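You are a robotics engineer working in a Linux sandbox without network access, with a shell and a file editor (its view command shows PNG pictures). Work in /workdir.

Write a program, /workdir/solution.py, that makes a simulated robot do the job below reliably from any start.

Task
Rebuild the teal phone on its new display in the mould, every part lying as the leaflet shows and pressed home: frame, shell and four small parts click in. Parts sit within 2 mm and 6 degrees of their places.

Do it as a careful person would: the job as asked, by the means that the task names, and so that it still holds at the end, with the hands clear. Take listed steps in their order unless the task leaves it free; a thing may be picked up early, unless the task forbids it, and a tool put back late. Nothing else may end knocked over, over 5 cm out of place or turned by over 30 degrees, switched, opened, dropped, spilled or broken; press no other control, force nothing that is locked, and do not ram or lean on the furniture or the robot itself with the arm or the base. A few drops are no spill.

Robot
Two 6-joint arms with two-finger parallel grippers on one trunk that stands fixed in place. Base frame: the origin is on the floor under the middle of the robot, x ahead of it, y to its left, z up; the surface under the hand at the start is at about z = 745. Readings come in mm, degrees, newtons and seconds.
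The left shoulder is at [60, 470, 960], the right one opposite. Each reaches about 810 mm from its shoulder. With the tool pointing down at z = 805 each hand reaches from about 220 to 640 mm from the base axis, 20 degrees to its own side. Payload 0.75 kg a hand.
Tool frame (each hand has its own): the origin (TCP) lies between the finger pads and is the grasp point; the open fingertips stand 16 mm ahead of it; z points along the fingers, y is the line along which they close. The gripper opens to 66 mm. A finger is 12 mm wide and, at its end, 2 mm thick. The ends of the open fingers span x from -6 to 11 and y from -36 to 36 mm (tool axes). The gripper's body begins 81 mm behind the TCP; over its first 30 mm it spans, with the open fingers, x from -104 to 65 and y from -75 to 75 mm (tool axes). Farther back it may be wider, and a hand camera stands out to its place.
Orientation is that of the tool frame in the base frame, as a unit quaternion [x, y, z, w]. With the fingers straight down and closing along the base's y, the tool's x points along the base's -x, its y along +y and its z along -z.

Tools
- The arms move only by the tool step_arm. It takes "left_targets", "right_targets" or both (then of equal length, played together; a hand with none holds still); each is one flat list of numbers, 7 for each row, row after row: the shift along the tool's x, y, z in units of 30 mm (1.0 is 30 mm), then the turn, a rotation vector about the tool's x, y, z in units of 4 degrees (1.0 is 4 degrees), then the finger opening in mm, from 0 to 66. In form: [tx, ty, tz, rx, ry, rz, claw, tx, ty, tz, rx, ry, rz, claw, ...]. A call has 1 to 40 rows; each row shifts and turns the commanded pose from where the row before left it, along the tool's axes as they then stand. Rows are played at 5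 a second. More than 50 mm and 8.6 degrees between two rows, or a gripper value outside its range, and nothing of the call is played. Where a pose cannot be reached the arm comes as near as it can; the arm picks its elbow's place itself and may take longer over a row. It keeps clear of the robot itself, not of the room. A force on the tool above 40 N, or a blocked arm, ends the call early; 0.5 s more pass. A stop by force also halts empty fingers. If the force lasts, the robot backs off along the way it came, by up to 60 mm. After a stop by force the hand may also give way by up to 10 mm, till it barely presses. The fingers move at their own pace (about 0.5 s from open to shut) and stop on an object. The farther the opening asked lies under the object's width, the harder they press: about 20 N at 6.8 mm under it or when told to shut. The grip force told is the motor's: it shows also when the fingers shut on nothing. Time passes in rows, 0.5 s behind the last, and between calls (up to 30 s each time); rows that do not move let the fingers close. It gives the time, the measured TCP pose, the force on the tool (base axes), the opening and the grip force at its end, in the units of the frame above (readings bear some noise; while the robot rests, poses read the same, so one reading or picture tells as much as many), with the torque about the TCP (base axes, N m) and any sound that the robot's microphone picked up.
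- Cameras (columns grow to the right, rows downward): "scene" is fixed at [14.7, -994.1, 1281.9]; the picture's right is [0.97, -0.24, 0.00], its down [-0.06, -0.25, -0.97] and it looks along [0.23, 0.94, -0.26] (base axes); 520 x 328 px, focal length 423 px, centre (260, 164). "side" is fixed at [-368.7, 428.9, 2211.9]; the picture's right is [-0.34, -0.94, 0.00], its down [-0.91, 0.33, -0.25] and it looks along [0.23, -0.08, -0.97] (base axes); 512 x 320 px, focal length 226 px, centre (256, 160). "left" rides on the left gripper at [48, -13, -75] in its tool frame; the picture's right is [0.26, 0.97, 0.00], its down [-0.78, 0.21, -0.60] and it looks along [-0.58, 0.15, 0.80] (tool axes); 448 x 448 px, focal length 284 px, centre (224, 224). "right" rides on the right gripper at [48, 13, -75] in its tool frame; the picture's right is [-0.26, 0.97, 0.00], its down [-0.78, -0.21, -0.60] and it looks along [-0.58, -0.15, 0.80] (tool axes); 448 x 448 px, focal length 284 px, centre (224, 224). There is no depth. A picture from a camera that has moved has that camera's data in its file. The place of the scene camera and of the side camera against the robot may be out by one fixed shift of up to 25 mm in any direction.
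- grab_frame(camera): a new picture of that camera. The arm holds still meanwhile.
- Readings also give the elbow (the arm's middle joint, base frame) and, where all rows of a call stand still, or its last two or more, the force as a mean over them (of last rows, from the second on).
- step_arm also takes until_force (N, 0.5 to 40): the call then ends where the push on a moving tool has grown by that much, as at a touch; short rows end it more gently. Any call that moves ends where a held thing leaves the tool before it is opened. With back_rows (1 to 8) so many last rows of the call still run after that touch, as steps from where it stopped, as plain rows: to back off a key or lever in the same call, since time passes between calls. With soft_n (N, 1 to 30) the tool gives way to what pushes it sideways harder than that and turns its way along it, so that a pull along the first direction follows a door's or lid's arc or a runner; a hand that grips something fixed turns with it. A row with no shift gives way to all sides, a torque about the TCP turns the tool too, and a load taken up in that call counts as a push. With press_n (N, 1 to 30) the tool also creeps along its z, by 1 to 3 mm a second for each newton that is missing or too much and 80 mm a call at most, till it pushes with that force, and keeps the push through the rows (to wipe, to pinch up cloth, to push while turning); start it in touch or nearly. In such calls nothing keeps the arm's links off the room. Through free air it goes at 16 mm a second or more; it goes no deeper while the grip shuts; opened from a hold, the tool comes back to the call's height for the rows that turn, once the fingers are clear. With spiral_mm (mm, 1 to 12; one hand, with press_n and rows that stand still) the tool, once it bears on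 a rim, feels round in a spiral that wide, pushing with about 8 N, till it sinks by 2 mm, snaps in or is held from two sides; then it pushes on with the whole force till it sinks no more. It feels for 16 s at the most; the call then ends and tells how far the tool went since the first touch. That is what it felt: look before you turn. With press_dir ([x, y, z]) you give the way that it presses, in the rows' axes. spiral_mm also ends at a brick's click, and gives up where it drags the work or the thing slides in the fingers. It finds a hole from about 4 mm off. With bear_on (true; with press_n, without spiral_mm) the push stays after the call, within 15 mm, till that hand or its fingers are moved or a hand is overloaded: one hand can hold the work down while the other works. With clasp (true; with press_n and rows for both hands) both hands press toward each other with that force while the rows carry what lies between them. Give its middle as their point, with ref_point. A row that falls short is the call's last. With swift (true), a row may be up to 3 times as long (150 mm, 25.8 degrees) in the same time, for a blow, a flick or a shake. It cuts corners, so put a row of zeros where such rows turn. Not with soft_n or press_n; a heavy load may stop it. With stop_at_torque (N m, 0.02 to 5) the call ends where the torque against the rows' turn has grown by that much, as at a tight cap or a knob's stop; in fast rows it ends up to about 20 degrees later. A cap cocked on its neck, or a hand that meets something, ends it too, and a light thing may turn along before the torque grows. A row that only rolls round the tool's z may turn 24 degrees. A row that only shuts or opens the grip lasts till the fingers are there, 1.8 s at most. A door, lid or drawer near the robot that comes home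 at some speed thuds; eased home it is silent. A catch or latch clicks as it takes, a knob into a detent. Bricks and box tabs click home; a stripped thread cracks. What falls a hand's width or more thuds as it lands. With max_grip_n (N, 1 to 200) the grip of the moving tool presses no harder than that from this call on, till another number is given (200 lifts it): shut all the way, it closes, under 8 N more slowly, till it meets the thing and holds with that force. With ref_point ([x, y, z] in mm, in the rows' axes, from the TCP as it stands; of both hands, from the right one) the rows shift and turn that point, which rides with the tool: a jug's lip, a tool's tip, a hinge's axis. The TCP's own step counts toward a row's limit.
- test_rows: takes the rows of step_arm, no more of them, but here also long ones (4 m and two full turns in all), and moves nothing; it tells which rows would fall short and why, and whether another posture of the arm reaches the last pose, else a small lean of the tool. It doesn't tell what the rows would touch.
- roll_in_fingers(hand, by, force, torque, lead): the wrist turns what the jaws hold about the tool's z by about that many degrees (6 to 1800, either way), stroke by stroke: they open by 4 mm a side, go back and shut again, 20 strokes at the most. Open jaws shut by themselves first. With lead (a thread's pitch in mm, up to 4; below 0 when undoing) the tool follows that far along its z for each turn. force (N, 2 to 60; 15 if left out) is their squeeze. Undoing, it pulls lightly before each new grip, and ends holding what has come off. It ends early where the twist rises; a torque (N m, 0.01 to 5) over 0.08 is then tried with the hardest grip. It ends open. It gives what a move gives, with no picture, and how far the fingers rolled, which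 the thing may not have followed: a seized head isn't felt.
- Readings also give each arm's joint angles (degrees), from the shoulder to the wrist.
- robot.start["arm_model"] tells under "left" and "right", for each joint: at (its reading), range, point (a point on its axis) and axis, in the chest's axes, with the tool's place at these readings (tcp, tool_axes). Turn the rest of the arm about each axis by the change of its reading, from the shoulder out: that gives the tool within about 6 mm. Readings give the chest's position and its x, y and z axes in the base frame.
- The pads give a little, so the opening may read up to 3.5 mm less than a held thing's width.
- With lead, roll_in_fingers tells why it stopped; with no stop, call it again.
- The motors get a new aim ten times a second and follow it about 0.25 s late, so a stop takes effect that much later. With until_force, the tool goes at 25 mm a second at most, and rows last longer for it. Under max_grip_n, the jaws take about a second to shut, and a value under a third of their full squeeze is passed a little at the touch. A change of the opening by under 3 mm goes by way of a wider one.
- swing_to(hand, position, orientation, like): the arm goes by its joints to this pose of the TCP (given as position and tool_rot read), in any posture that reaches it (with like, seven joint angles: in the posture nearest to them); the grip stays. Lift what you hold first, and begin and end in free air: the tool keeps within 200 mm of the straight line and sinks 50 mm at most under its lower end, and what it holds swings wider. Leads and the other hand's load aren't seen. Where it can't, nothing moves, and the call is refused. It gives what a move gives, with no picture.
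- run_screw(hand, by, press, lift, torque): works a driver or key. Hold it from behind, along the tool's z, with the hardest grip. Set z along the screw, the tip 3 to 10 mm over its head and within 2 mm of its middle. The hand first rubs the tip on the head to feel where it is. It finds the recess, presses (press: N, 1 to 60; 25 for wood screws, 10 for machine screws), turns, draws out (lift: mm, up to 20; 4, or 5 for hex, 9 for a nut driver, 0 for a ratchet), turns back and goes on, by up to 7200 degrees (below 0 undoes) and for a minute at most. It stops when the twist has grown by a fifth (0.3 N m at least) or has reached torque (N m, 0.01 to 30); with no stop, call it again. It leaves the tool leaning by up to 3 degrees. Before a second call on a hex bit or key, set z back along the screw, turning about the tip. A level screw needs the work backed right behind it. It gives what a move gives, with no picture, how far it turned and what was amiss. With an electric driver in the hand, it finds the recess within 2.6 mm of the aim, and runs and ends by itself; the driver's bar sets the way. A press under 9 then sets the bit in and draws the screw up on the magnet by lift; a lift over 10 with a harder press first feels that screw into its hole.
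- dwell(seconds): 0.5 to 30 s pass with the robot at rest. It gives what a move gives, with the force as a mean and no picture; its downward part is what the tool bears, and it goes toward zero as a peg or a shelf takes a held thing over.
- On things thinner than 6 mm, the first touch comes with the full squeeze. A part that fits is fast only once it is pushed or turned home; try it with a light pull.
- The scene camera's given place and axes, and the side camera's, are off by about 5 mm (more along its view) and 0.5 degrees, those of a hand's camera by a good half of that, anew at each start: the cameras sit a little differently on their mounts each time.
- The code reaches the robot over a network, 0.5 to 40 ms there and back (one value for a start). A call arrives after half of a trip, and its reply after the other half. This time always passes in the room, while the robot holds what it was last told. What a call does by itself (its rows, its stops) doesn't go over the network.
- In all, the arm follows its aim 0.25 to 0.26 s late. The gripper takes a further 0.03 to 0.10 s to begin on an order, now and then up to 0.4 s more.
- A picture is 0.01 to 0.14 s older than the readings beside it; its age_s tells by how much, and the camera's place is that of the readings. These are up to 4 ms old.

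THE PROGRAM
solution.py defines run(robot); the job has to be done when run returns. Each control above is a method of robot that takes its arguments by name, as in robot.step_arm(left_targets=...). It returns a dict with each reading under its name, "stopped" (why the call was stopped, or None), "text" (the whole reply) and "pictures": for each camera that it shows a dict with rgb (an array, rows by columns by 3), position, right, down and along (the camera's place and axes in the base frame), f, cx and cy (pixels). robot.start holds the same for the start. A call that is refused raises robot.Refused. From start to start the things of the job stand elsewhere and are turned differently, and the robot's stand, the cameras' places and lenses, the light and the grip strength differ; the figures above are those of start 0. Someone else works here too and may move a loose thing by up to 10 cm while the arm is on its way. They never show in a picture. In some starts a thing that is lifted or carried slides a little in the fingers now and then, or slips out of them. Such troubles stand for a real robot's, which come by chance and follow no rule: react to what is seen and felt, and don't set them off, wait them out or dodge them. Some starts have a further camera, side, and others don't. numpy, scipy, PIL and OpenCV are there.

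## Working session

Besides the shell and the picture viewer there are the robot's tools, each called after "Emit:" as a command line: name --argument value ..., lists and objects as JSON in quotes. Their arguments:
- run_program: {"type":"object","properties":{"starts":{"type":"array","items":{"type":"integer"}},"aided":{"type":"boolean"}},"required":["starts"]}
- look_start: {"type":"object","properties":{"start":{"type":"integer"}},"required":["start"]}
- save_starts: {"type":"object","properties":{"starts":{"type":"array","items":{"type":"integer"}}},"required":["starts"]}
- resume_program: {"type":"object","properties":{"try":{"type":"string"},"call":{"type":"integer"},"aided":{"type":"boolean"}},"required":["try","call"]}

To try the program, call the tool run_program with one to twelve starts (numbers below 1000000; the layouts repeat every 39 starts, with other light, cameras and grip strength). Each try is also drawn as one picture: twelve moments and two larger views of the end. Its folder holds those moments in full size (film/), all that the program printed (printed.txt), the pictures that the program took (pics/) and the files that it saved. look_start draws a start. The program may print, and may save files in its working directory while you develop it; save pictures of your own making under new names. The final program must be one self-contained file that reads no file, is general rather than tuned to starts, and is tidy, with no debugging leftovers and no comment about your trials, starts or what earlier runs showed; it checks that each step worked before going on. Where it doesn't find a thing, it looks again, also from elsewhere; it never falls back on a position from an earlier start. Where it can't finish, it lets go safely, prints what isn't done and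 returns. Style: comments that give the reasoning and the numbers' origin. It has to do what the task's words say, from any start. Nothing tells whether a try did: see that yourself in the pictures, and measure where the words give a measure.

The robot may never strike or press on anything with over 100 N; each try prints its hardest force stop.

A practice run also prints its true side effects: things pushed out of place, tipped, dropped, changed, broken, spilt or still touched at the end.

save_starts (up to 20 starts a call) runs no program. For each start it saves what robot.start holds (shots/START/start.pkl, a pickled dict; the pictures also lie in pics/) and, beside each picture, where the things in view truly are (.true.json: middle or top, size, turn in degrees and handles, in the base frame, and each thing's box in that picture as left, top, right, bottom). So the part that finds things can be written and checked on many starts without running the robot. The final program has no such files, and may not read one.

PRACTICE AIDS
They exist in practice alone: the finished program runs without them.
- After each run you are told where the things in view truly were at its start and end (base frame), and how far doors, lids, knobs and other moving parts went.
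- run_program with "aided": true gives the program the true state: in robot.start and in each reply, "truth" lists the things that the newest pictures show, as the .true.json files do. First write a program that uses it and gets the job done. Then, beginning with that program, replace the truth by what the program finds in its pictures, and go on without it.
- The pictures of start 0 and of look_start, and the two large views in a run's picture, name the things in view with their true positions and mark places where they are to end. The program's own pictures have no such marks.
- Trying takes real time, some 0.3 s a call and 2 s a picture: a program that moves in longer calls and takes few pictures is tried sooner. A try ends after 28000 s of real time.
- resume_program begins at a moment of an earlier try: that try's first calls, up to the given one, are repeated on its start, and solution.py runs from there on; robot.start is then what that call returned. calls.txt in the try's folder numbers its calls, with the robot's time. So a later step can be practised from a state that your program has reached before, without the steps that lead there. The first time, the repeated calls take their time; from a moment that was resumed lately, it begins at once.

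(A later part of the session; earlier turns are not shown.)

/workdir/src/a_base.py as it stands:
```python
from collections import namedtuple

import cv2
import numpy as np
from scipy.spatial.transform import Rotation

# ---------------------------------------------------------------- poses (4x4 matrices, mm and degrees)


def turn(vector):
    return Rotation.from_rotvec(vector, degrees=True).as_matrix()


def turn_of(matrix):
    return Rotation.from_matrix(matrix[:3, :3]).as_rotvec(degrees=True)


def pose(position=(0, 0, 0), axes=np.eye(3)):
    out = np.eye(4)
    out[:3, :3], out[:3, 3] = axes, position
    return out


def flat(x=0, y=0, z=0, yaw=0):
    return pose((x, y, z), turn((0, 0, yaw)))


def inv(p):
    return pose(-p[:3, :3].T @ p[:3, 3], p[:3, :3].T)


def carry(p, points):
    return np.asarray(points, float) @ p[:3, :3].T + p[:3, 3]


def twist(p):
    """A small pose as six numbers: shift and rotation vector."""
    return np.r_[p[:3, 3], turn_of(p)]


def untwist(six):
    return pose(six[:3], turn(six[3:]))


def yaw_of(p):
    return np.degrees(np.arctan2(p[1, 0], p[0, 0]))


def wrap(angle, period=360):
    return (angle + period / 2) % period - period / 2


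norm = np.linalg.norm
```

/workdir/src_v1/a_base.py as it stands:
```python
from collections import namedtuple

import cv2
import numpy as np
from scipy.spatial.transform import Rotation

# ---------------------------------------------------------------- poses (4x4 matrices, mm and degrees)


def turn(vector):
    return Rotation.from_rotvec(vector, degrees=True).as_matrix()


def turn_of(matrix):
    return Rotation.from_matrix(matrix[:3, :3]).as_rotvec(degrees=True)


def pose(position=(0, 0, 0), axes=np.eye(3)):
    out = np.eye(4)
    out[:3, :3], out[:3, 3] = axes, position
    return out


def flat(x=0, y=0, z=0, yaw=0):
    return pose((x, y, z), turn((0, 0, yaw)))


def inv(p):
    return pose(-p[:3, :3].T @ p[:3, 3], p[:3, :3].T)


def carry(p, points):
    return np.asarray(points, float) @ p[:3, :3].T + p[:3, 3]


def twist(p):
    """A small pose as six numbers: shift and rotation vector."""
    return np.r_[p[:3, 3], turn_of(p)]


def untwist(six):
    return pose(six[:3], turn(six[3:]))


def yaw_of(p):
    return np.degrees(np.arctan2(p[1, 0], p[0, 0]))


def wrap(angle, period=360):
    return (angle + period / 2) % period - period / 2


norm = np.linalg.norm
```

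```bash
cd /workdir; ls; wc -l src/*; cat mk.sh; cat x8.py
```

```text
__pycache__
al.py
an2.py
an3.py
an4.py
an5.py
an6.py
an7.py
an8.py
an9.py
arm0.py
avg.py
ba.py
ba1.pkl
ba1.py
carry.py
cr.py
dev.py
e1.py
e2.py
e3.py
e4.py
fing.pkl
fing.py
fing2.py
geo.py
kin.py
lf.py
lg.sh
lm.py
mk.sh
mm.py
mont.py
o2.py
o3.py
ortho.py
ph.py
pics
plot.py
r18.npy
reg.pkl
reg.py
reg.txt
reg2.pkl
runs
sh.py
shots
solution.py
src
src_v1
start0
t.py
t1.py
t_cal.py
t_joint.py
t_search.py
tab.py
tj.py
tr.py
v
x1.py
x2.py
x3.py
x4.py
x5.py
x6.py
x7.py
x8.py
x9.py
   54 src/a_base.py
  121 src/b_arm.py
   59 src/c_model.py
   77 src/d_things.py
  247 src/e_vision.py
  221 src/f_hand.py
  150 src/g_bench.py
  302 src/h_job.py
  105 src/old_b_arm.txt
   52 src/z_dev.py
 1388 total
#!/bin/sh
cd /workdir; cat src/a_base.py src/b_arm.py src/c_model.py src/d_things.py src/e_vision.py src/f_hand.py src/g_bench.py "$@" > solution.py; python3 -m py_compile solution.py
def run(robot):
  try:
    J=Job(robot);J.prepare()
    for step in STEPS:J.fit(step)
    J.tidy();log('FINISHED',J.clicks())
  except (Trouble,Stuck) as e:log('STUCK',repr(e))
  finally:dump()
```

```bash
cd /workdir; cat src/a_base.py src/b_arm.py
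```

```text
from collections import namedtuple

import cv2
import numpy as np
from scipy.spatial.transform import Rotation

# ---------------------------------------------------------------- poses (4x4 matrices, mm and degrees)


def turn(vector):
    return Rotation.from_rotvec(vector, degrees=True).as_matrix()


def turn_of(matrix):
    return Rotation.from_matrix(matrix[:3, :3]).as_rotvec(degrees=True)


def pose(position=(0, 0, 0), axes=np.eye(3)):
    out = np.eye(4)
    out[:3, :3], out[:3, 3] = axes, position
    return out


def flat(x=0, y=0, z=0, yaw=0):
    return pose((x, y, z), turn((0, 0, yaw)))


def inv(p):
    return pose(-p[:3, :3].T @ p[:3, 3], p[:3, :3].T)


def carry(p, points):
    return np.asarray(points, float) @ p[:3, :3].T + p[:3, 3]


def twist(p):
    """A small pose as six numbers: shift and rotation vector."""
    return np.r_[p[:3, 3], turn_of(p)]


def untwist(six):
    return pose(six[:3], turn(six[3:]))


def yaw_of(p):
    return np.degrees(np.arctan2(p[1, 0], p[0, 0]))


def wrap(angle, period=360):
    return (angle + period / 2) % period - period / 2


norm = np.linalg.norm

# ---------------------------------------------------------------- the arms

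# Link lengths and joint ranges as robot.start['arm_model'] gives them; all joints are counted as on the right arm.
UPPER_ARM, FOREARM, HAND = np.array([59.55, 0, 300]), 300, 199.7
LOWEST, HIGHEST = np.array([-175, -104, 2, -175, -105, -175]), np.array([175, 70, 178, 175, 126, 175])
STIFFNESS = np.array([1.5, 4.6, 3.9, 0.3, 0.8, 0.2])  # N m for each degree that a joint trails its command
STICTION = np.array([0.13, 0.9, 0.3, 0.12, 0.15, 0.25])  # degrees that its command must lead before a joint turns
DOWN = turn((0, 180, 0))


class Trouble(Exception):
    """A step can't be finished as planned."""


class Astray(Trouble):
    """The part in work has slipped or isn't where it was; the argument is its last known pose."""


class Stuck(Exception):
    """A step can't be finished at all."""


class Arm:
    """One arm as its readings tell it, and the pose it was last commanded to."""

    def __init__(self, robot, side):
        self.robot, self.side = robot, side
        self.mirror = 1 if side == 'right' else -1
        self.shoulder = np.array(robot.start['chest position']) + (60, -470 * self.mirror, 0)
        self.grip, self.clicks = 66, 0  # clicks: clips heard taking, less those heard letting go
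        self.part = self.held = self.span = None  # the part in the fingers, its pose in the tool, and the opening then
        self.note(robot.start)
        self.command = self.pose

    def note(self, reply):
        name = self.side + '_'
        self.pose = pose(reply[name + 'position'], Rotation.from_quat(reply[name + 'tool_rot']).as_matrix())
        self.force, self.opening = np.array(reply[name + 'contact_force']), reply[name + 'opening']
        self.listen(reply)

    def listen(self, reply):
        heard = ' '.join(line for line in reply['text'].split('\n') if line.startswith('heard'))
        self.clicks += heard.count('snap') - heard.count('pop')

    def moved(self, reply):
        """Take in the reply to a move, and raise what went wrong in it."""
        self.note(reply)
        stopped = reply.get('stopped') or ''
        if stopped:
            self.command = self.pose
        if self.part and ('left the tool' in stopped or self.opening < self.span - 2.5):
            self.part = None
            raise Astray(self.pose @ self.held)
        if stopped and 'left the tool' not in stopped:
            raise Trouble(stopped)

    def forward(self, joints):
        """The tool's pose at these joint angles."""
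        upper = pose(self.shoulder, turn((0, 0, joints[0])) @ turn((0, joints[1], 0)))
        wrist = pose((0, 0, FOREARM), Rotation.from_euler('ZYZ', joints[3:], degrees=True).as_matrix())
        return upper @ pose(UPPER_ARM, turn((0, joints[2], 0))) @ wrist @ flat(z=HAND)

    def gearing(self, joints, point):
        """How the tool shifts at this point, and turns, for a degree of each joint."""
        back = inv(self.forward(joints)) @ pose(point)
        return np.array([twist(pose(-point) @ self.forward(joints + k) @ back) * 100 for k in np.eye(6) / 100]).T

    def joints(self, tool):
        """Joint angles for a tool pose, elbow up."""
        wrist = tool[:3, 3] - HAND * tool[:3, 2] - self.shoulder
        upper, crank = norm(UPPER_ARM), np.arctan2(UPPER_ARM[0], UPPER_ARM[2])
        cosine = (wrist @ wrist - upper ** 2 - FOREARM ** 2) / (2 * upper * FOREARM)
        if cosine > 1:
            raise Trouble('out of reach')
        bend = np.arccos(cosine)
        rise = np.arctan2(norm(wrist[:2]), wrist[2]) - np.arctan2(FOREARM * np.sin(bend), upper + FOREARM * cosine)
        waist, shoulder, elbow = np.degrees([np.arctan2(wrist[1], wrist[0]), rise - crank, bend + crank])
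        forearm = turn((0, 0, waist)) @ turn((0, shoulder + elbow, 0))
        return np.r_[waist, shoulder, elbow, Rotation.from_matrix(forearm.T @ tool[:3, :3]).as_euler('ZYZ', degrees=True)]

    def spare(self, tool):
        """How far (mm) the wrist stays within the arm's stretch; small too where a joint nears its end."""
        stretch = norm(UPPER_ARM) + FOREARM - norm(tool[:3, 3] - HAND * tool[:3, 2] - self.shoulder)
        if stretch <= 0:
            return stretch
        joints = self.joints(tool)
        return min(stretch, 4 * min((joints - LOWEST).min(), (HIGHEST - joints).min(), joints[4] - 8))

    def outward(self, point):
        """The level direction from the shoulder to a point."""
        way = (point - self.shoulder) * (1, 1, 0)
        return way / norm(way)

    def play(self, poses, **options):
        """Command these poses, a row each."""
        rows = []
        for step in poses:
            rows += [*twist(inv(self.command) @ step) / (30, 30, 30, 4, 4, 4), self.grip]
            self.command = step
        for k in range(0, len(rows), 7 * 40):
            self.moved(self.robot.step_arm(**{self.side + '_targets': [float(x) for x in rows[k:k + 7 * 40]]}, **options))

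    def line(self, goal, pace=45):
        """Rows along a straight line from the present command, at most pace mm and 7 degrees each."""
        start = self.command
        roll = self.joints(goal)[5] - self.joints(start)[5]  # the way round that keeps the last joint in its range
        shift, tilt = goal[:3, 3] - start[:3, 3], turn_of(goal @ flat(yaw=-roll) @ inv(start))
        count = int(np.clip(np.ceil(max(norm(shift) / pace, norm(tilt + roll * start[:3, 2]) / 7)), 1, 38))
        return [pose(start[:3, 3] + shift * k, turn(tilt * k) @ start[:3, :3] @ turn((0, 0, roll * k)))
                for k in np.arange(1, count + 1) / count]

    def swing(self, goal):
        """Go to a pose by the joints. This hits their angles several times more exactly than rows do."""
        like = np.insert(self.joints(goal) * (self.mirror, 1, 1, self.mirror, 1, self.mirror), 2, 0)
        try:
            reply = self.robot.swing_to(hand=self.side, position=goal[:3, 3].tolist(), like=like.tolist(),
                                        orientation=Rotation.from_matrix(goal[:3, :3]).as_quat().tolist())
        except self.robot.Refused as refusal:
            raise Trouble(str(refusal)) from None
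        self.command = goal
        self.moved(reply)
```

```bash
cd /workdir; cat src/c_model.py src/d_things.py src/e_vision.py
```

```text
# ---------------------------------------------------------------- shapes


def outline(x, y, length, width, radius, spacing=None):
    """Points round a rounded rectangle, anticlockwise, with their outward normals.

    Without spacing these are the polygon's corners; with it, evenly spread samples of its edge."""
    radius = min(radius, length / 2, width / 2)
    half = np.array([length / 2 - radius, width / 2 - radius])
    corners = half * np.array([[1, 1], [-1, 1], [-1, -1], [1, -1], [1, 1]])
    points, normals = [], []
    for k in range(4):
        if spacing:
            arc = round(radius * np.pi / 2 / spacing + 0.2)
            side = round(norm(corners[k + 1] - corners[k]) / spacing)
            angles = k + (np.arange(arc) + 0.5) / max(arc, 1)
            steps = (np.arange(side) + 1) / (side + 1)
        else:
            angles, steps = k + np.linspace(0, 1, 6 if radius else 1), []
        for angle, step in [(a, 0) for a in angles] + [(k + 1, s) for s in steps]:
            normal = np.array([np.cos(angle * np.pi / 2), np.sin(angle * np.pi / 2)])
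            points.append(corners[k] + step * (corners[k + 1] - corners[k]) + radius * normal)
            normals.append(normal)
    return np.reshape(points, (-1, 2)) + (x, y), np.reshape(normals, (-1, 2))


def lifted(points, z):
    return np.c_[points, np.full(len(points), float(z))]


class Slab:
    """An upright block with a rounded-rectangle plan; with wall it is a rim round a pocket.

    edges names the edges that are crisp enough to measure on: t(op), f(oot), i(nner top), j (inner foot)."""

    def __init__(self, x, y, length, width, radius, z0, z1, top, side=None, wall=0, edges='t'):
        self.plan, self.z0, self.z1, self.wall, self.edges = (x, y, length, width, radius), z0, z1, wall, edges
        self.top, self.side = top, side or tuple(0.55 * c for c in top)
        inner = (x, y, length - 2 * wall, width - 2 * wall, max(radius - wall, 0.01 * radius))
        outer = outline(*self.plan)[0]
        self.corners, self.radius = np.r_[lifted(outer, z0), lifted(outer, z1)], np.hypot(length, width) / 2
        self.lids, self.flanks = [lifted(outer, z1)], []
        rings = [outer]
        if wall:
            hole = outline(*inner)[0]
            rings.append(hole[::-1])
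            self.lids = [lifted([outer[k - 1], outer[k], hole[k], hole[k - 1]], z1) for k in range(len(outer))]
        if z1 > z0:
            self.flanks = [np.r_[lifted([r[k - 1], r[k]], z0), lifted([r[k], r[k - 1]], z1)]
                           for r in rings for k in range(len(r))]
        spacing = np.clip((length + width) / 30, 1.2, 3)
        samples = [np.zeros((0, 7))]
        for kind in edges:
            points, normals = outline(*(inner if kind in 'ij' else self.plan), spacing)
            normals = -normals if kind in 'ij' else normals
            foot = kind in 'fj'
            samples.append(np.c_[lifted(points, z0 if foot else z1), lifted(normals, 0), np.full(len(points), foot)])
        self.samples = np.concatenate(samples)

GREEN, BLUE, BEIGE = (66, 115, 64), (88, 120, 150), (170, 163, 145)
METAL, GREY, DARK, BLACK = (175, 175, 170), (135, 138, 146), (58, 58, 62), (25, 25, 25)
RED, ORANGE, YELLOW, GOLD, TEAL = (135, 48, 42), (175, 105, 55), (200, 160, 45), (175, 140, 55), (42, 105, 118)
BOARD, NAVY, PALE, IVORY = (48, 95, 58), (45, 52, 115), (170, 174, 182), (200, 195, 175)


def mark(x, y, length, width, z, colour, radius=0, edges='t'):
    return Slab(x, y, length, width, radius, z, z, colour, edges=edges)


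def disc(x, y, diameter, z, colour, edges='t'):
    return mark(x, y, diameter, diameter, z, colour, diameter / 2, edges)


SHAPES = dict(
    display=[Slab(0, 0, 128.2, 59, 7.1, 0, 1.3, BLACK, BLACK, edges='tf'), mark(0, 0, 125.9, 56.4, 1.3, METAL, 5.7),
             mark(6, -4, 72.4, 8, 1.3, ORANGE), mark(51.3, 1, 18.2, 38.2, 1.3, (215, 140, 95)),
             mark(-33.2, -4, 6, 10.2, 1.3, YELLOW), mark(51.7, 10.1, 9, 12.1, 1.3, (70, 120, 170))],
    frame=[Slab(0, 0, 128.1, 59, 7, 0, 0.9, BLACK, BLACK, edges='tf'), mark(0, 0, 120.1, 52.3, 0.9, GREY, 1),
           mark(8.2, 0, 55.6, 52, 0.9, PALE, edges=''), mark(48.2, 0, 24.8, 52.4, 0.9, DARK),
           mark(-34.85, -9.1, 12, 13.1, 0.9, ORANGE), mark(-33.6, 18.35, 4.75, 5.15, 0.9, (160, 142, 40)),
           mark(8.5, 10.45, 36.2, 5.3, 0.9, (200, 204, 208)), mark(8.5, -10.45, 36.2, 5.3, 0.9, (200, 204, 208)),
           Slab(0, 0, 125.2, 55.85, 4.8, 0.9, 1.95, BLACK, BLACK, wall=1.7, edges='i')],
    shell=[Slab(0, 0, 127.9, 59, 7.1, 0, 6, TEAL, edges='tf'), disc(-39.5, 0.1, 4.1, 6, IVORY),
           disc(-39.5, 14, 13.7, 7.15, DARK)],
    vib=[Slab(0, 0, 8.3, 8.3, 4.15, 0, 3.3, METAL), disc(0, 0, 6.2, 3.7, (45, 85, 160))],
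    ear=[Slab(0, 0, 6.6, 13.5, 0, 0, 2.85, METAL), mark(0, 0, 4, 10.9, 3.4, (140, 38, 35))],
    selfie=[Slab(0, 0, 8.1, 8.1, 0, 0, 2.85, (45, 45, 45)), disc(0, 0, 2.7, 4.6, (25, 32, 70))],
    jack=[Slab(0, 0, 13.5, 6.45, 0, 0, 4, IVORY, (150, 150, 135)), mark(5.55, 0, 2.35, 5.9, 4, DARK)],
    cam=[Slab(0, 0, 11, 11, 0, 0, 2.85, GOLD), Slab(0, 0, 8.15, 8.15, 4.075, 2.85, 4, (50, 50, 52), BLACK)],
    shield=[Slab(0, 0, 17.3, 25.2, 0, 0, 2, METAL), mark(0, 0, 11.95, 19.95, 2.35, ORANGE)],
    speaker=[Slab(0, 0, 18.9, 13, 0, 0, 4.2, (45, 45, 45)), mark(0, 0, 13, 9, 4.2, METAL)],
    glass=[Slab(0, 0, 12, 12, 6, 0, 2.45, METAL), disc(0, 0, 10.6, 2.6, BLACK)],
    main=[Slab(0, 0, 27.8, 50.1, 0, 0, 1, BOARD, edges='tf'),
          disc(9.95, 21.05, 5.3, 1, (205, 180, 110)), disc(9.95, -21.05, 5.3, 1, (205, 180, 110)),
          disc(9.95, 21.05, 2.4, 1, DARK, ''), disc(9.95, -21.05, 2.4, 1, DARK, ''),
          Slab(-5.1, 14.05, 14.1, 14.1, 0, 1, 1.3, (140, 145, 120), wall=1.4, edges='ti'),
          Slab(10.2, 0, 3.2, 11.8, 0, 1, 2.4, DARK), Slab(-3, -9, 14.4, 22.25, 0, 1, 2.25, METAL),
          mark(-3.1, -3.5, 12.1, 9, 2.4, DARK), mark(-3.1, -14.2, 12.1, 9.45, 2.4, DARK)],
    charge=[Slab(0, 0, 19.9, 21.9, 0, 0, 0.8, NAVY, edges='tf'),
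            disc(-6, 7.1, 5.6, 0.8, (190, 165, 105)), disc(-6, -6.9, 5.6, 0.8, (190, 165, 105)),
            disc(-6, 7.1, 2.6, 0.8, DARK, ''), disc(-6, -6.9, 2.6, 0.8, DARK, ''),
            Slab(0.2, 6.6, 3.4, 3.1, 0, 0.8, 1.7, GOLD), Slab(6.35, -2.1, 6.7, 8.2, 0, 0.8, 3.35, METAL)],
    batt=[Slab(0, 0, 52.9, 43.2, 0, 0, 4.55, (50, 50, 50)), mark(-22.5, 0, 7.3, 41.5, 4.55, YELLOW)],
    modules=[Slab(0, 0, 206, 204, 6, 0, 4.25, BLUE, edges='tf')],
    panels=[Slab(0, 0, 150, 262, 6, 0, 4.05, BEIGE, edges='tf')],
    mould=[Slab(0, 0, 176, 106, 6, 0, 13.6, METAL, (60, 85, 55)), Slab(0, 0, 116.2, 44.1, 0, 13.6, 22, RED, (35, 18, 15))],
)

# Where the parts wait on their rests (the rests' own axes); all lie on pedestals whose tops are 13 mm up.
WAITING = dict(
    panels=dict(display=(0, -90), frame=(0, 0), shell=(0, 90)),
    modules=dict(vib=(-78, -78), ear=(-32, -78), selfie=(14, -78), jack=(66, -78), cam=(-78, -22), shield=(-26, -22),
                 speaker=(28, -22), glass=(80, -22), main=(-72, 56), charge=(-16, 56), batt=(58, 56)),
    mould={})
STATIONS = list(WAITING)
PEDESTAL, TABLE = 13, 745

# The pedestals stand 1 mm inside their parts; the mould's posts only hide things, being too shiny to measure on.
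for _station, _colour in (('modules', BLUE), ('panels', BEIGE)):
    SHAPES[_station] += [Slab(*at, *np.subtract(SHAPES[part][0].plan[2:4], 2), 0, 4.2, PEDESTAL, _colour, edges='')
                         for part, at in WAITING[_station].items()]
SHAPES['posts'] = [Slab(x * i, y * j, *size, 0, 13.6, 27.5, GREY, edges='')
                   for x, y, *size in ((50, 33, 12, 6), (67.4, 16, 6, 12)) for i in (-1, 1) for j in (-1, 1)]


# Turns after which a part looks the same again.
REPEATS = dict(vib=1, glass=1, selfie=90, cam=90, ear=180, shield=180, speaker=180)


def corners(part, place):
    return carry(place, np.concatenate([slab.corners for slab in SHAPES[part]]))


def radius(thing):
    return SHAPES[thing][0].radius

# ---------------------------------------------------------------- seeing

FINE = 4  # shapes are drawn this many times finer than the picture


def in_front(polygon, near=20):
    """A polygon in a camera's frame, cut off where it reaches behind the camera."""
    kept = []
    for a, b in zip(polygon, np.roll(polygon, -1, 0)):
        if a[2] >= near:
            kept.append(a)
        if (a[2] >= near) != (b[2] >= near):
            kept.append(a + (b - a) * (near - a[2]) / (b[2] - a[2]))
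    return np.array(kept) if kept else polygon


class View:
    """One picture with its camera's pose, and what the shapes would look like in it."""

    def __init__(self, picture, camera=None):
        self.image = np.sqrt(picture['rgb'].astype(np.float32) + 12)  # evens out shadow and glare
        self.focal, self.centre = picture['f'], np.array([picture['cx'], picture['cy']]) - 0.5
        axes = np.array([picture['right'], picture['down'], picture['along']]).T
        self.told = pose(picture['position'], Rotation.from_matrix(axes).as_matrix())
        self.camera = self.told if camera is None else camera
        self.size = np.array(self.image.shape[1::-1])
        self.hidden = np.zeros(self.image.shape[:2], np.uint8)

    def pixels(self, points):
        """Pixel positions of points given in the camera's frame."""
        return points[..., :2] / np.maximum(points[..., 2:], 1) * self.focal + self.centre

    def project(self, points):
        return self.pixels(carry(inv(self.camera), points))

    def is_clear(self, pixels, margin=0):
        """Whether these pixels lie in the picture and not behind the fingers."""
        inside = np.all((pixels >= margin) & (pixels <= self.size - 1 - margin), -1)
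        u, v = np.moveaxis(np.clip(np.rint(pixels), 0, self.size - 1).astype(int), -1, 0)
        return inside & (self.hidden[v, u] == 0)

    def hide(self, points):
        """Leave out of account what lies behind the body with these corners."""
        hull = cv2.convexHull(np.rint(self.project(points)).astype(np.int32))
        cv2.polylines(cv2.fillConvexPoly(self.hidden, hull, 1), [hull], True, 1, 2)

    def draw(self, bodies, ground=GREEN, window=None):
        """Paint (shape, pose) pairs in order. Gives the colours, and which slab shows at each fine pixel."""
        low, high = window if window is not None else (np.zeros(2, int), self.size)
        shape = tuple((high - low)[::-1] * FINE)
        colours, owner = np.empty(shape + (3,), np.uint8), np.zeros(shape, np.int16)
        colours[:] = ground
        number = 0
        for slabs, place in bodies:
            to_camera = inv(self.camera) @ place
            for slab in slabs:
                number += 1
                for faces, colour in ((slab.flanks, slab.side), (slab.lids, slab.top)):
                    if not len(faces):
                        continue
                    faces = carry(to_camera, faces)
                    if len(faces) == 1:
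                        faces = in_front(faces[0])[None]
                    fine = (self.pixels(faces) - low + 0.5) * FINE - 0.5
                    after = np.roll(fine, -1, 1)
                    facing = (fine[..., 0] * after[..., 1] - fine[..., 1] * after[..., 0]).sum(1) < 0
                    shown = (fine.max(1) > 0).all(1) & (fine.min(1) < shape[::-1]).all(1)
                    for polygon in np.rint(fine[facing & shown & (faces[..., 2].min(1) > 15)] * 16).astype(np.int32):
                        cv2.fillConvexPoly(colours, polygon, colour, shift=4)
                        cv2.fillConvexPoly(owner, polygon, number, shift=4)
        small = cv2.resize(colours, tuple(high - low), interpolation=cv2.INTER_AREA).astype(np.float32)
        return np.sqrt(cv2.GaussianBlur(small, (0, 0), 0.7) + 12), owner


def cross_sections(image, pixels, normals, offsets):
    """The image's colours along each normal, averaged over three lines side by side."""
    along = normals[:, ::-1] * (1, -1)
    lines = pixels[:, None] + normals[:, None] * offsets[:, None]
    return sum(cv2.remap(image, (lines + k * along[:, None]).astype(np.float32), None, cv2.INTER_LINEAR,
                         borderMode=cv2.BORDER_REPLICATE) for k in (-1, 0, 1)) / 3


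class Edges:
    """Points on the shapes' visible edges, each with how well the picture matches at shifts across it."""

    def __init__(self, view, bodies, wanted, reach):
        rows, number = [np.zeros((0, 9))], 0
        for index, (slabs, place) in enumerate(bodies):
            for slab in slabs:
                number += 1
                if index in wanted:
                    s = slab.samples
                    rows.append(np.c_[carry(place, s[:, :3]), s[:, 3:6] @ place[:3, :3].T, s[:, 6],
                                      np.tile((number, index), (len(s), 1))])
        rows = np.concatenate(rows)
        points = carry(inv(view.camera), rows[:, :3])
        outward = rows[:, 3:6] @ view.camera[:3, :3]
        up = np.array([place[:3, 2] for _, place in bodies])[rows[:, 8].astype(int)] @ view.camera[:3, :3]
        pixels = view.pixels(points)
        normals = (view.pixels(points + np.cross(up, outward) * 0.1) - pixels)[:, ::-1] * (-1, 1)
        normals /= norm(normals, axis=1, keepdims=True) + 1e-9
        keep = (points[:, 2] > 20) & ((rows[:, 6] == 0) | ((outward * points).sum(1) < 0))
        for offset in (-2.5, 0, 2.5):
            keep &= view.is_clear(pixels + offset * normals, 1)
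        self.shifts = np.arange(-reach, reach + 0.25, 0.5)
        self.scores = np.zeros((0, len(self.shifts)))
        if keep.any():
            low = np.maximum(pixels[keep].min(0).astype(int) - 8, 0)
            drawn, owner = view.draw(bodies, GREEN, (low, np.minimum(pixels[keep].max(0).astype(int) + 9, view.size)))
            u, v = np.rint((pixels[keep] - low + 0.5) * FINE - 0.5).astype(int).T
            model = cross_sections(drawn, pixels[keep] - low, normals[keep], np.arange(-6, 7) / 2)
            model -= model.mean(1, keepdims=True)
            contrast = norm(model, axis=(1, 2))
            # An edge counts if nothing drawn later covers it and it stands out from what lies behind.
            shows = (cv2.dilate(owner, np.ones((5, 5)))[v, u] == rows[keep, 7]) & (contrast > 2)
            keep[keep] = shows
        self.points, self.pixels, self.normals = rows[keep, :3], pixels[keep], normals[keep]
        self.slab, self.body, self.rows = rows[keep, 7].astype(int), rows[keep, 8].astype(int), rows[keep]
        if keep.any():
            model, contrast = model[shows], contrast[shows, None]
            seen = cross_sections(view.image, self.pixels, self.normals, np.arange(-reach - 3, reach + 3.25, 0.5))
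            seen = np.lib.stride_tricks.sliding_window_view(seen, 13, axis=1)
            seen = seen - seen.mean(3, keepdims=True)
            # Normalised correlation, damped where the picture is much fainter than the model.
            spread = np.sqrt((seen ** 2).sum((2, 3)) + 0.5 + (0.2 * contrast) ** 2)
            self.scores = np.einsum('nsck,nkc->ns', seen, model) / contrast / spread

    def match(self, expected, width):
        """For each point the best matching shift near the expected one, and a weight for it."""
        s = self.scores
        peaks = (s[:, 1:-1] >= s[:, :-2]) & (s[:, 1:-1] >= s[:, 2:])
        merit = np.clip(s[:, 1:-1] - 0.4, 0, 1) ** 2 * peaks
        best = np.argmax(merit / (1 + ((self.shifts[1:-1] - expected[:, None]) / width) ** 2), 1)
        left, top, right = (s[np.arange(len(s)), best + k] for k in range(3))
        found = self.shifts[best + 1] + 0.25 * (right - left) / np.maximum(2 * top - left - right, 1e-6)
        found += 0.5 / FINE  # filled polygons come out half a fine pixel too large
        weight = merit[np.arange(len(s)), best] / 0.25 / (1 + ((found - expected) / width) ** 2) ** 2
        return np.where(weight > 0, found, expected), np.minimum(weight, 1)

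    def slopes(self, view, pivot):
        """How far each point moves across its edge as its body shifts and turns in the pivot's frame."""
        to_camera = inv(view.camera) @ pivot
        local = carry(inv(pivot), self.points)
        points = carry(to_camera, local)
        pull = np.c_[self.normals, -(self.normals * points[:, :2]).sum(1) / points[:, 2]] * view.focal / points[:, 2:]
        pull = pull @ to_camera[:3, :3]
        return np.c_[pull, np.cross(local, pull) * np.pi / 180]


Fit = namedtuple('Fit', 'motion share count doubt')


def spread(*deviations):
    return np.diag(np.square(deviations))


def align(views, bodies, wanted, pivot, leeway, reaches):
    """Find the motion of the wanted bodies, as one, that brings their edges onto those in the pictures.

    leeway: the covariance of their shift along and turn about the pivot's axes. reaches: pixels
    searched in each pass. Gives the motion, the share of the edge points that agree with it, their
    number, and the covariance that is left."""
    prior, motion = np.linalg.inv(leeway), np.eye(4)
    for reach in reaches:
        moved = [(slabs, motion @ place if k in wanted else place) for k, (slabs, place) in enumerate(bodies)]
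        edges = [Edges(view, moved, wanted, reach) for view in views]
        if min(len(edge.points) for edge in edges) < 4:
            return Fit(motion, 0.0, 0, leeway)
        parts = [edge.slopes(view, motion @ pivot) for edge, view in zip(edges, views)]
        slopes, so_far, step = np.concatenate(parts), twist(inv(pivot) @ motion @ pivot), np.zeros(6)
        for width in np.geomspace(reach, 0.7, 8):
            found, weight = np.hstack([edge.match(part @ step, width) for edge, part in zip(edges, parts)])
            weighted = slopes.T * weight / max(0.6, width / 2) ** 2  # edges are good to about 0.6 px
            information = weighted @ slopes + prior
            step = np.linalg.solve(information, weighted @ found - prior @ so_far)
        motion = motion @ pivot @ untwist(step) @ inv(pivot)
    return Fit(motion, np.mean(weight > 0.15), np.sum(weight > 0.15), np.linalg.inv(information))


def from_above(view, plane, half, scale):
    """The picture laid onto a plane: a square map of this half width (mm) at scale mm a pixel."""
    ticks = np.arange(-round(half / scale), round(half / scale) + 1) * scale
    grid = np.stack(np.meshgrid(ticks, -ticks) + (np.zeros((len(ticks),) * 2),), -1)
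    points = carry(inv(view.camera) @ plane, grid)
    pixels = view.pixels(points)
    coarser = scale * view.focal / norm(plane[:3, 3] - view.camera[:3, 3])
    image = cv2.GaussianBlur(view.image, (0, 0), coarser / 2) if coarser > 1.2 else view.image
    return cv2.remap(image, pixels.astype(np.float32), None, cv2.INTER_LINEAR), \
        view.is_clear(pixels) & (points[..., 2] > 20)


def search(view, bodies, centre, height, size, half, yaws, scale, ground=GREEN):
    """Slide and turn a drawing of the bodies (posed about their own origin) over the picture.

    They are sought within half of centre, their main face lying height above it; size is the radius
    that the drawing covers. Gives the best pose and its correlation."""
    plane = flat(*centre[:2], centre[2] + height)
    seen, clear = from_above(view, plane, half + size, scale)
    backdrop = np.sqrt(np.array(ground, np.float32) + 12)
    seen = (seen - backdrop) * clear[..., None]
    n = 2 * round(size / scale) + 1
    above = View(dict(rgb=np.zeros((n, n, 3)), f=1e5 / scale, cx=n / 2, cy=n / 2, position=(0, 0, 1e5),
                      right=(1, 0, 0), down=(0, -1, 0), along=(0, 0, -1)))
    drawing = above.draw(bodies, ground)[0] - backdrop
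    best = (-1, None)
    for yaw in yaws:
        turned = cv2.warpAffine(drawing, cv2.getRotationMatrix2D(((n - 1) / 2,) * 2, float(yaw), 1), (n, n))
        turned -= turned.mean((0, 1))
        region = cv2.dilate((np.abs(turned - turned[0, 0]).sum(2) > 0.3).astype(np.float32), np.ones((9, 9)))
        score = masked_correlation(seen, clear.astype(np.float32), turned, region)
        row, column = np.unravel_index(np.argmax(score), score.shape)
        if score[row, column] > best[0]:
            middle = (len(score) - 1) / 2
            best = score[row, column], flat(centre[0] + (column - middle) * scale,
                                            centre[1] - (row - middle) * scale, centre[2], yaw)
    return best[1], best[0]


def masked_correlation(seen, clear, drawing, region):
    """Normalised correlation over the pixels that are both in the drawing's region and in clear view."""
    def slide(a, b):
        return cv2.matchTemplate(np.ascontiguousarray(a, np.float32), np.ascontiguousarray(b, np.float32), cv2.TM_CCORR)

    drawing = drawing * region[..., None]
    count = slide(clear, region) + 1
    product, seen_power = slide(seen, drawing), slide((seen ** 2).sum(2), region)
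    drawn_power = slide(clear, (drawing ** 2).sum(2))
    for k in range(3):
        seen_sum, drawn_sum = slide(seen[..., k], region), slide(clear, drawing[..., k])
        product -= seen_sum * drawn_sum / count
        seen_power -= seen_sum ** 2 / count
        drawn_power -= drawn_sum ** 2 / count
    drawn_power = np.maximum(drawn_power, 0) + 1
    score = product / np.sqrt((np.maximum(seen_power, 0) + 0.1 * drawn_power) * drawn_power)
    return score * np.minimum(count / region.sum() / 0.7, 1)  # mostly hidden matches count less


def dark_edge(image, pixels, normals, reach):
    """How far along each normal the picture steps from finger black to something lighter, and by how much."""
    offsets = np.arange(-reach, reach + 0.1, 0.25)
    grey = cross_sections(image, pixels, normals, offsets).mean(2)
    rise = (grey[:, 8:] - grey[:, :-8]) * (grey[:, :-8] < np.median(grey.min(1)) + 3.5)
    around = np.clip(rise.argmax(1), 5, rise.shape[1] - 6)[:, None] + np.arange(-5, 6)
    peak = np.take_along_axis(rise, around, 1)
    peak = np.maximum(peak - peak.max(1, keepdims=True) / 2, 0) + 1e-9
    return (peak * offsets[around + 4]).sum(1) / peak.sum(1), rise.max(1)
```

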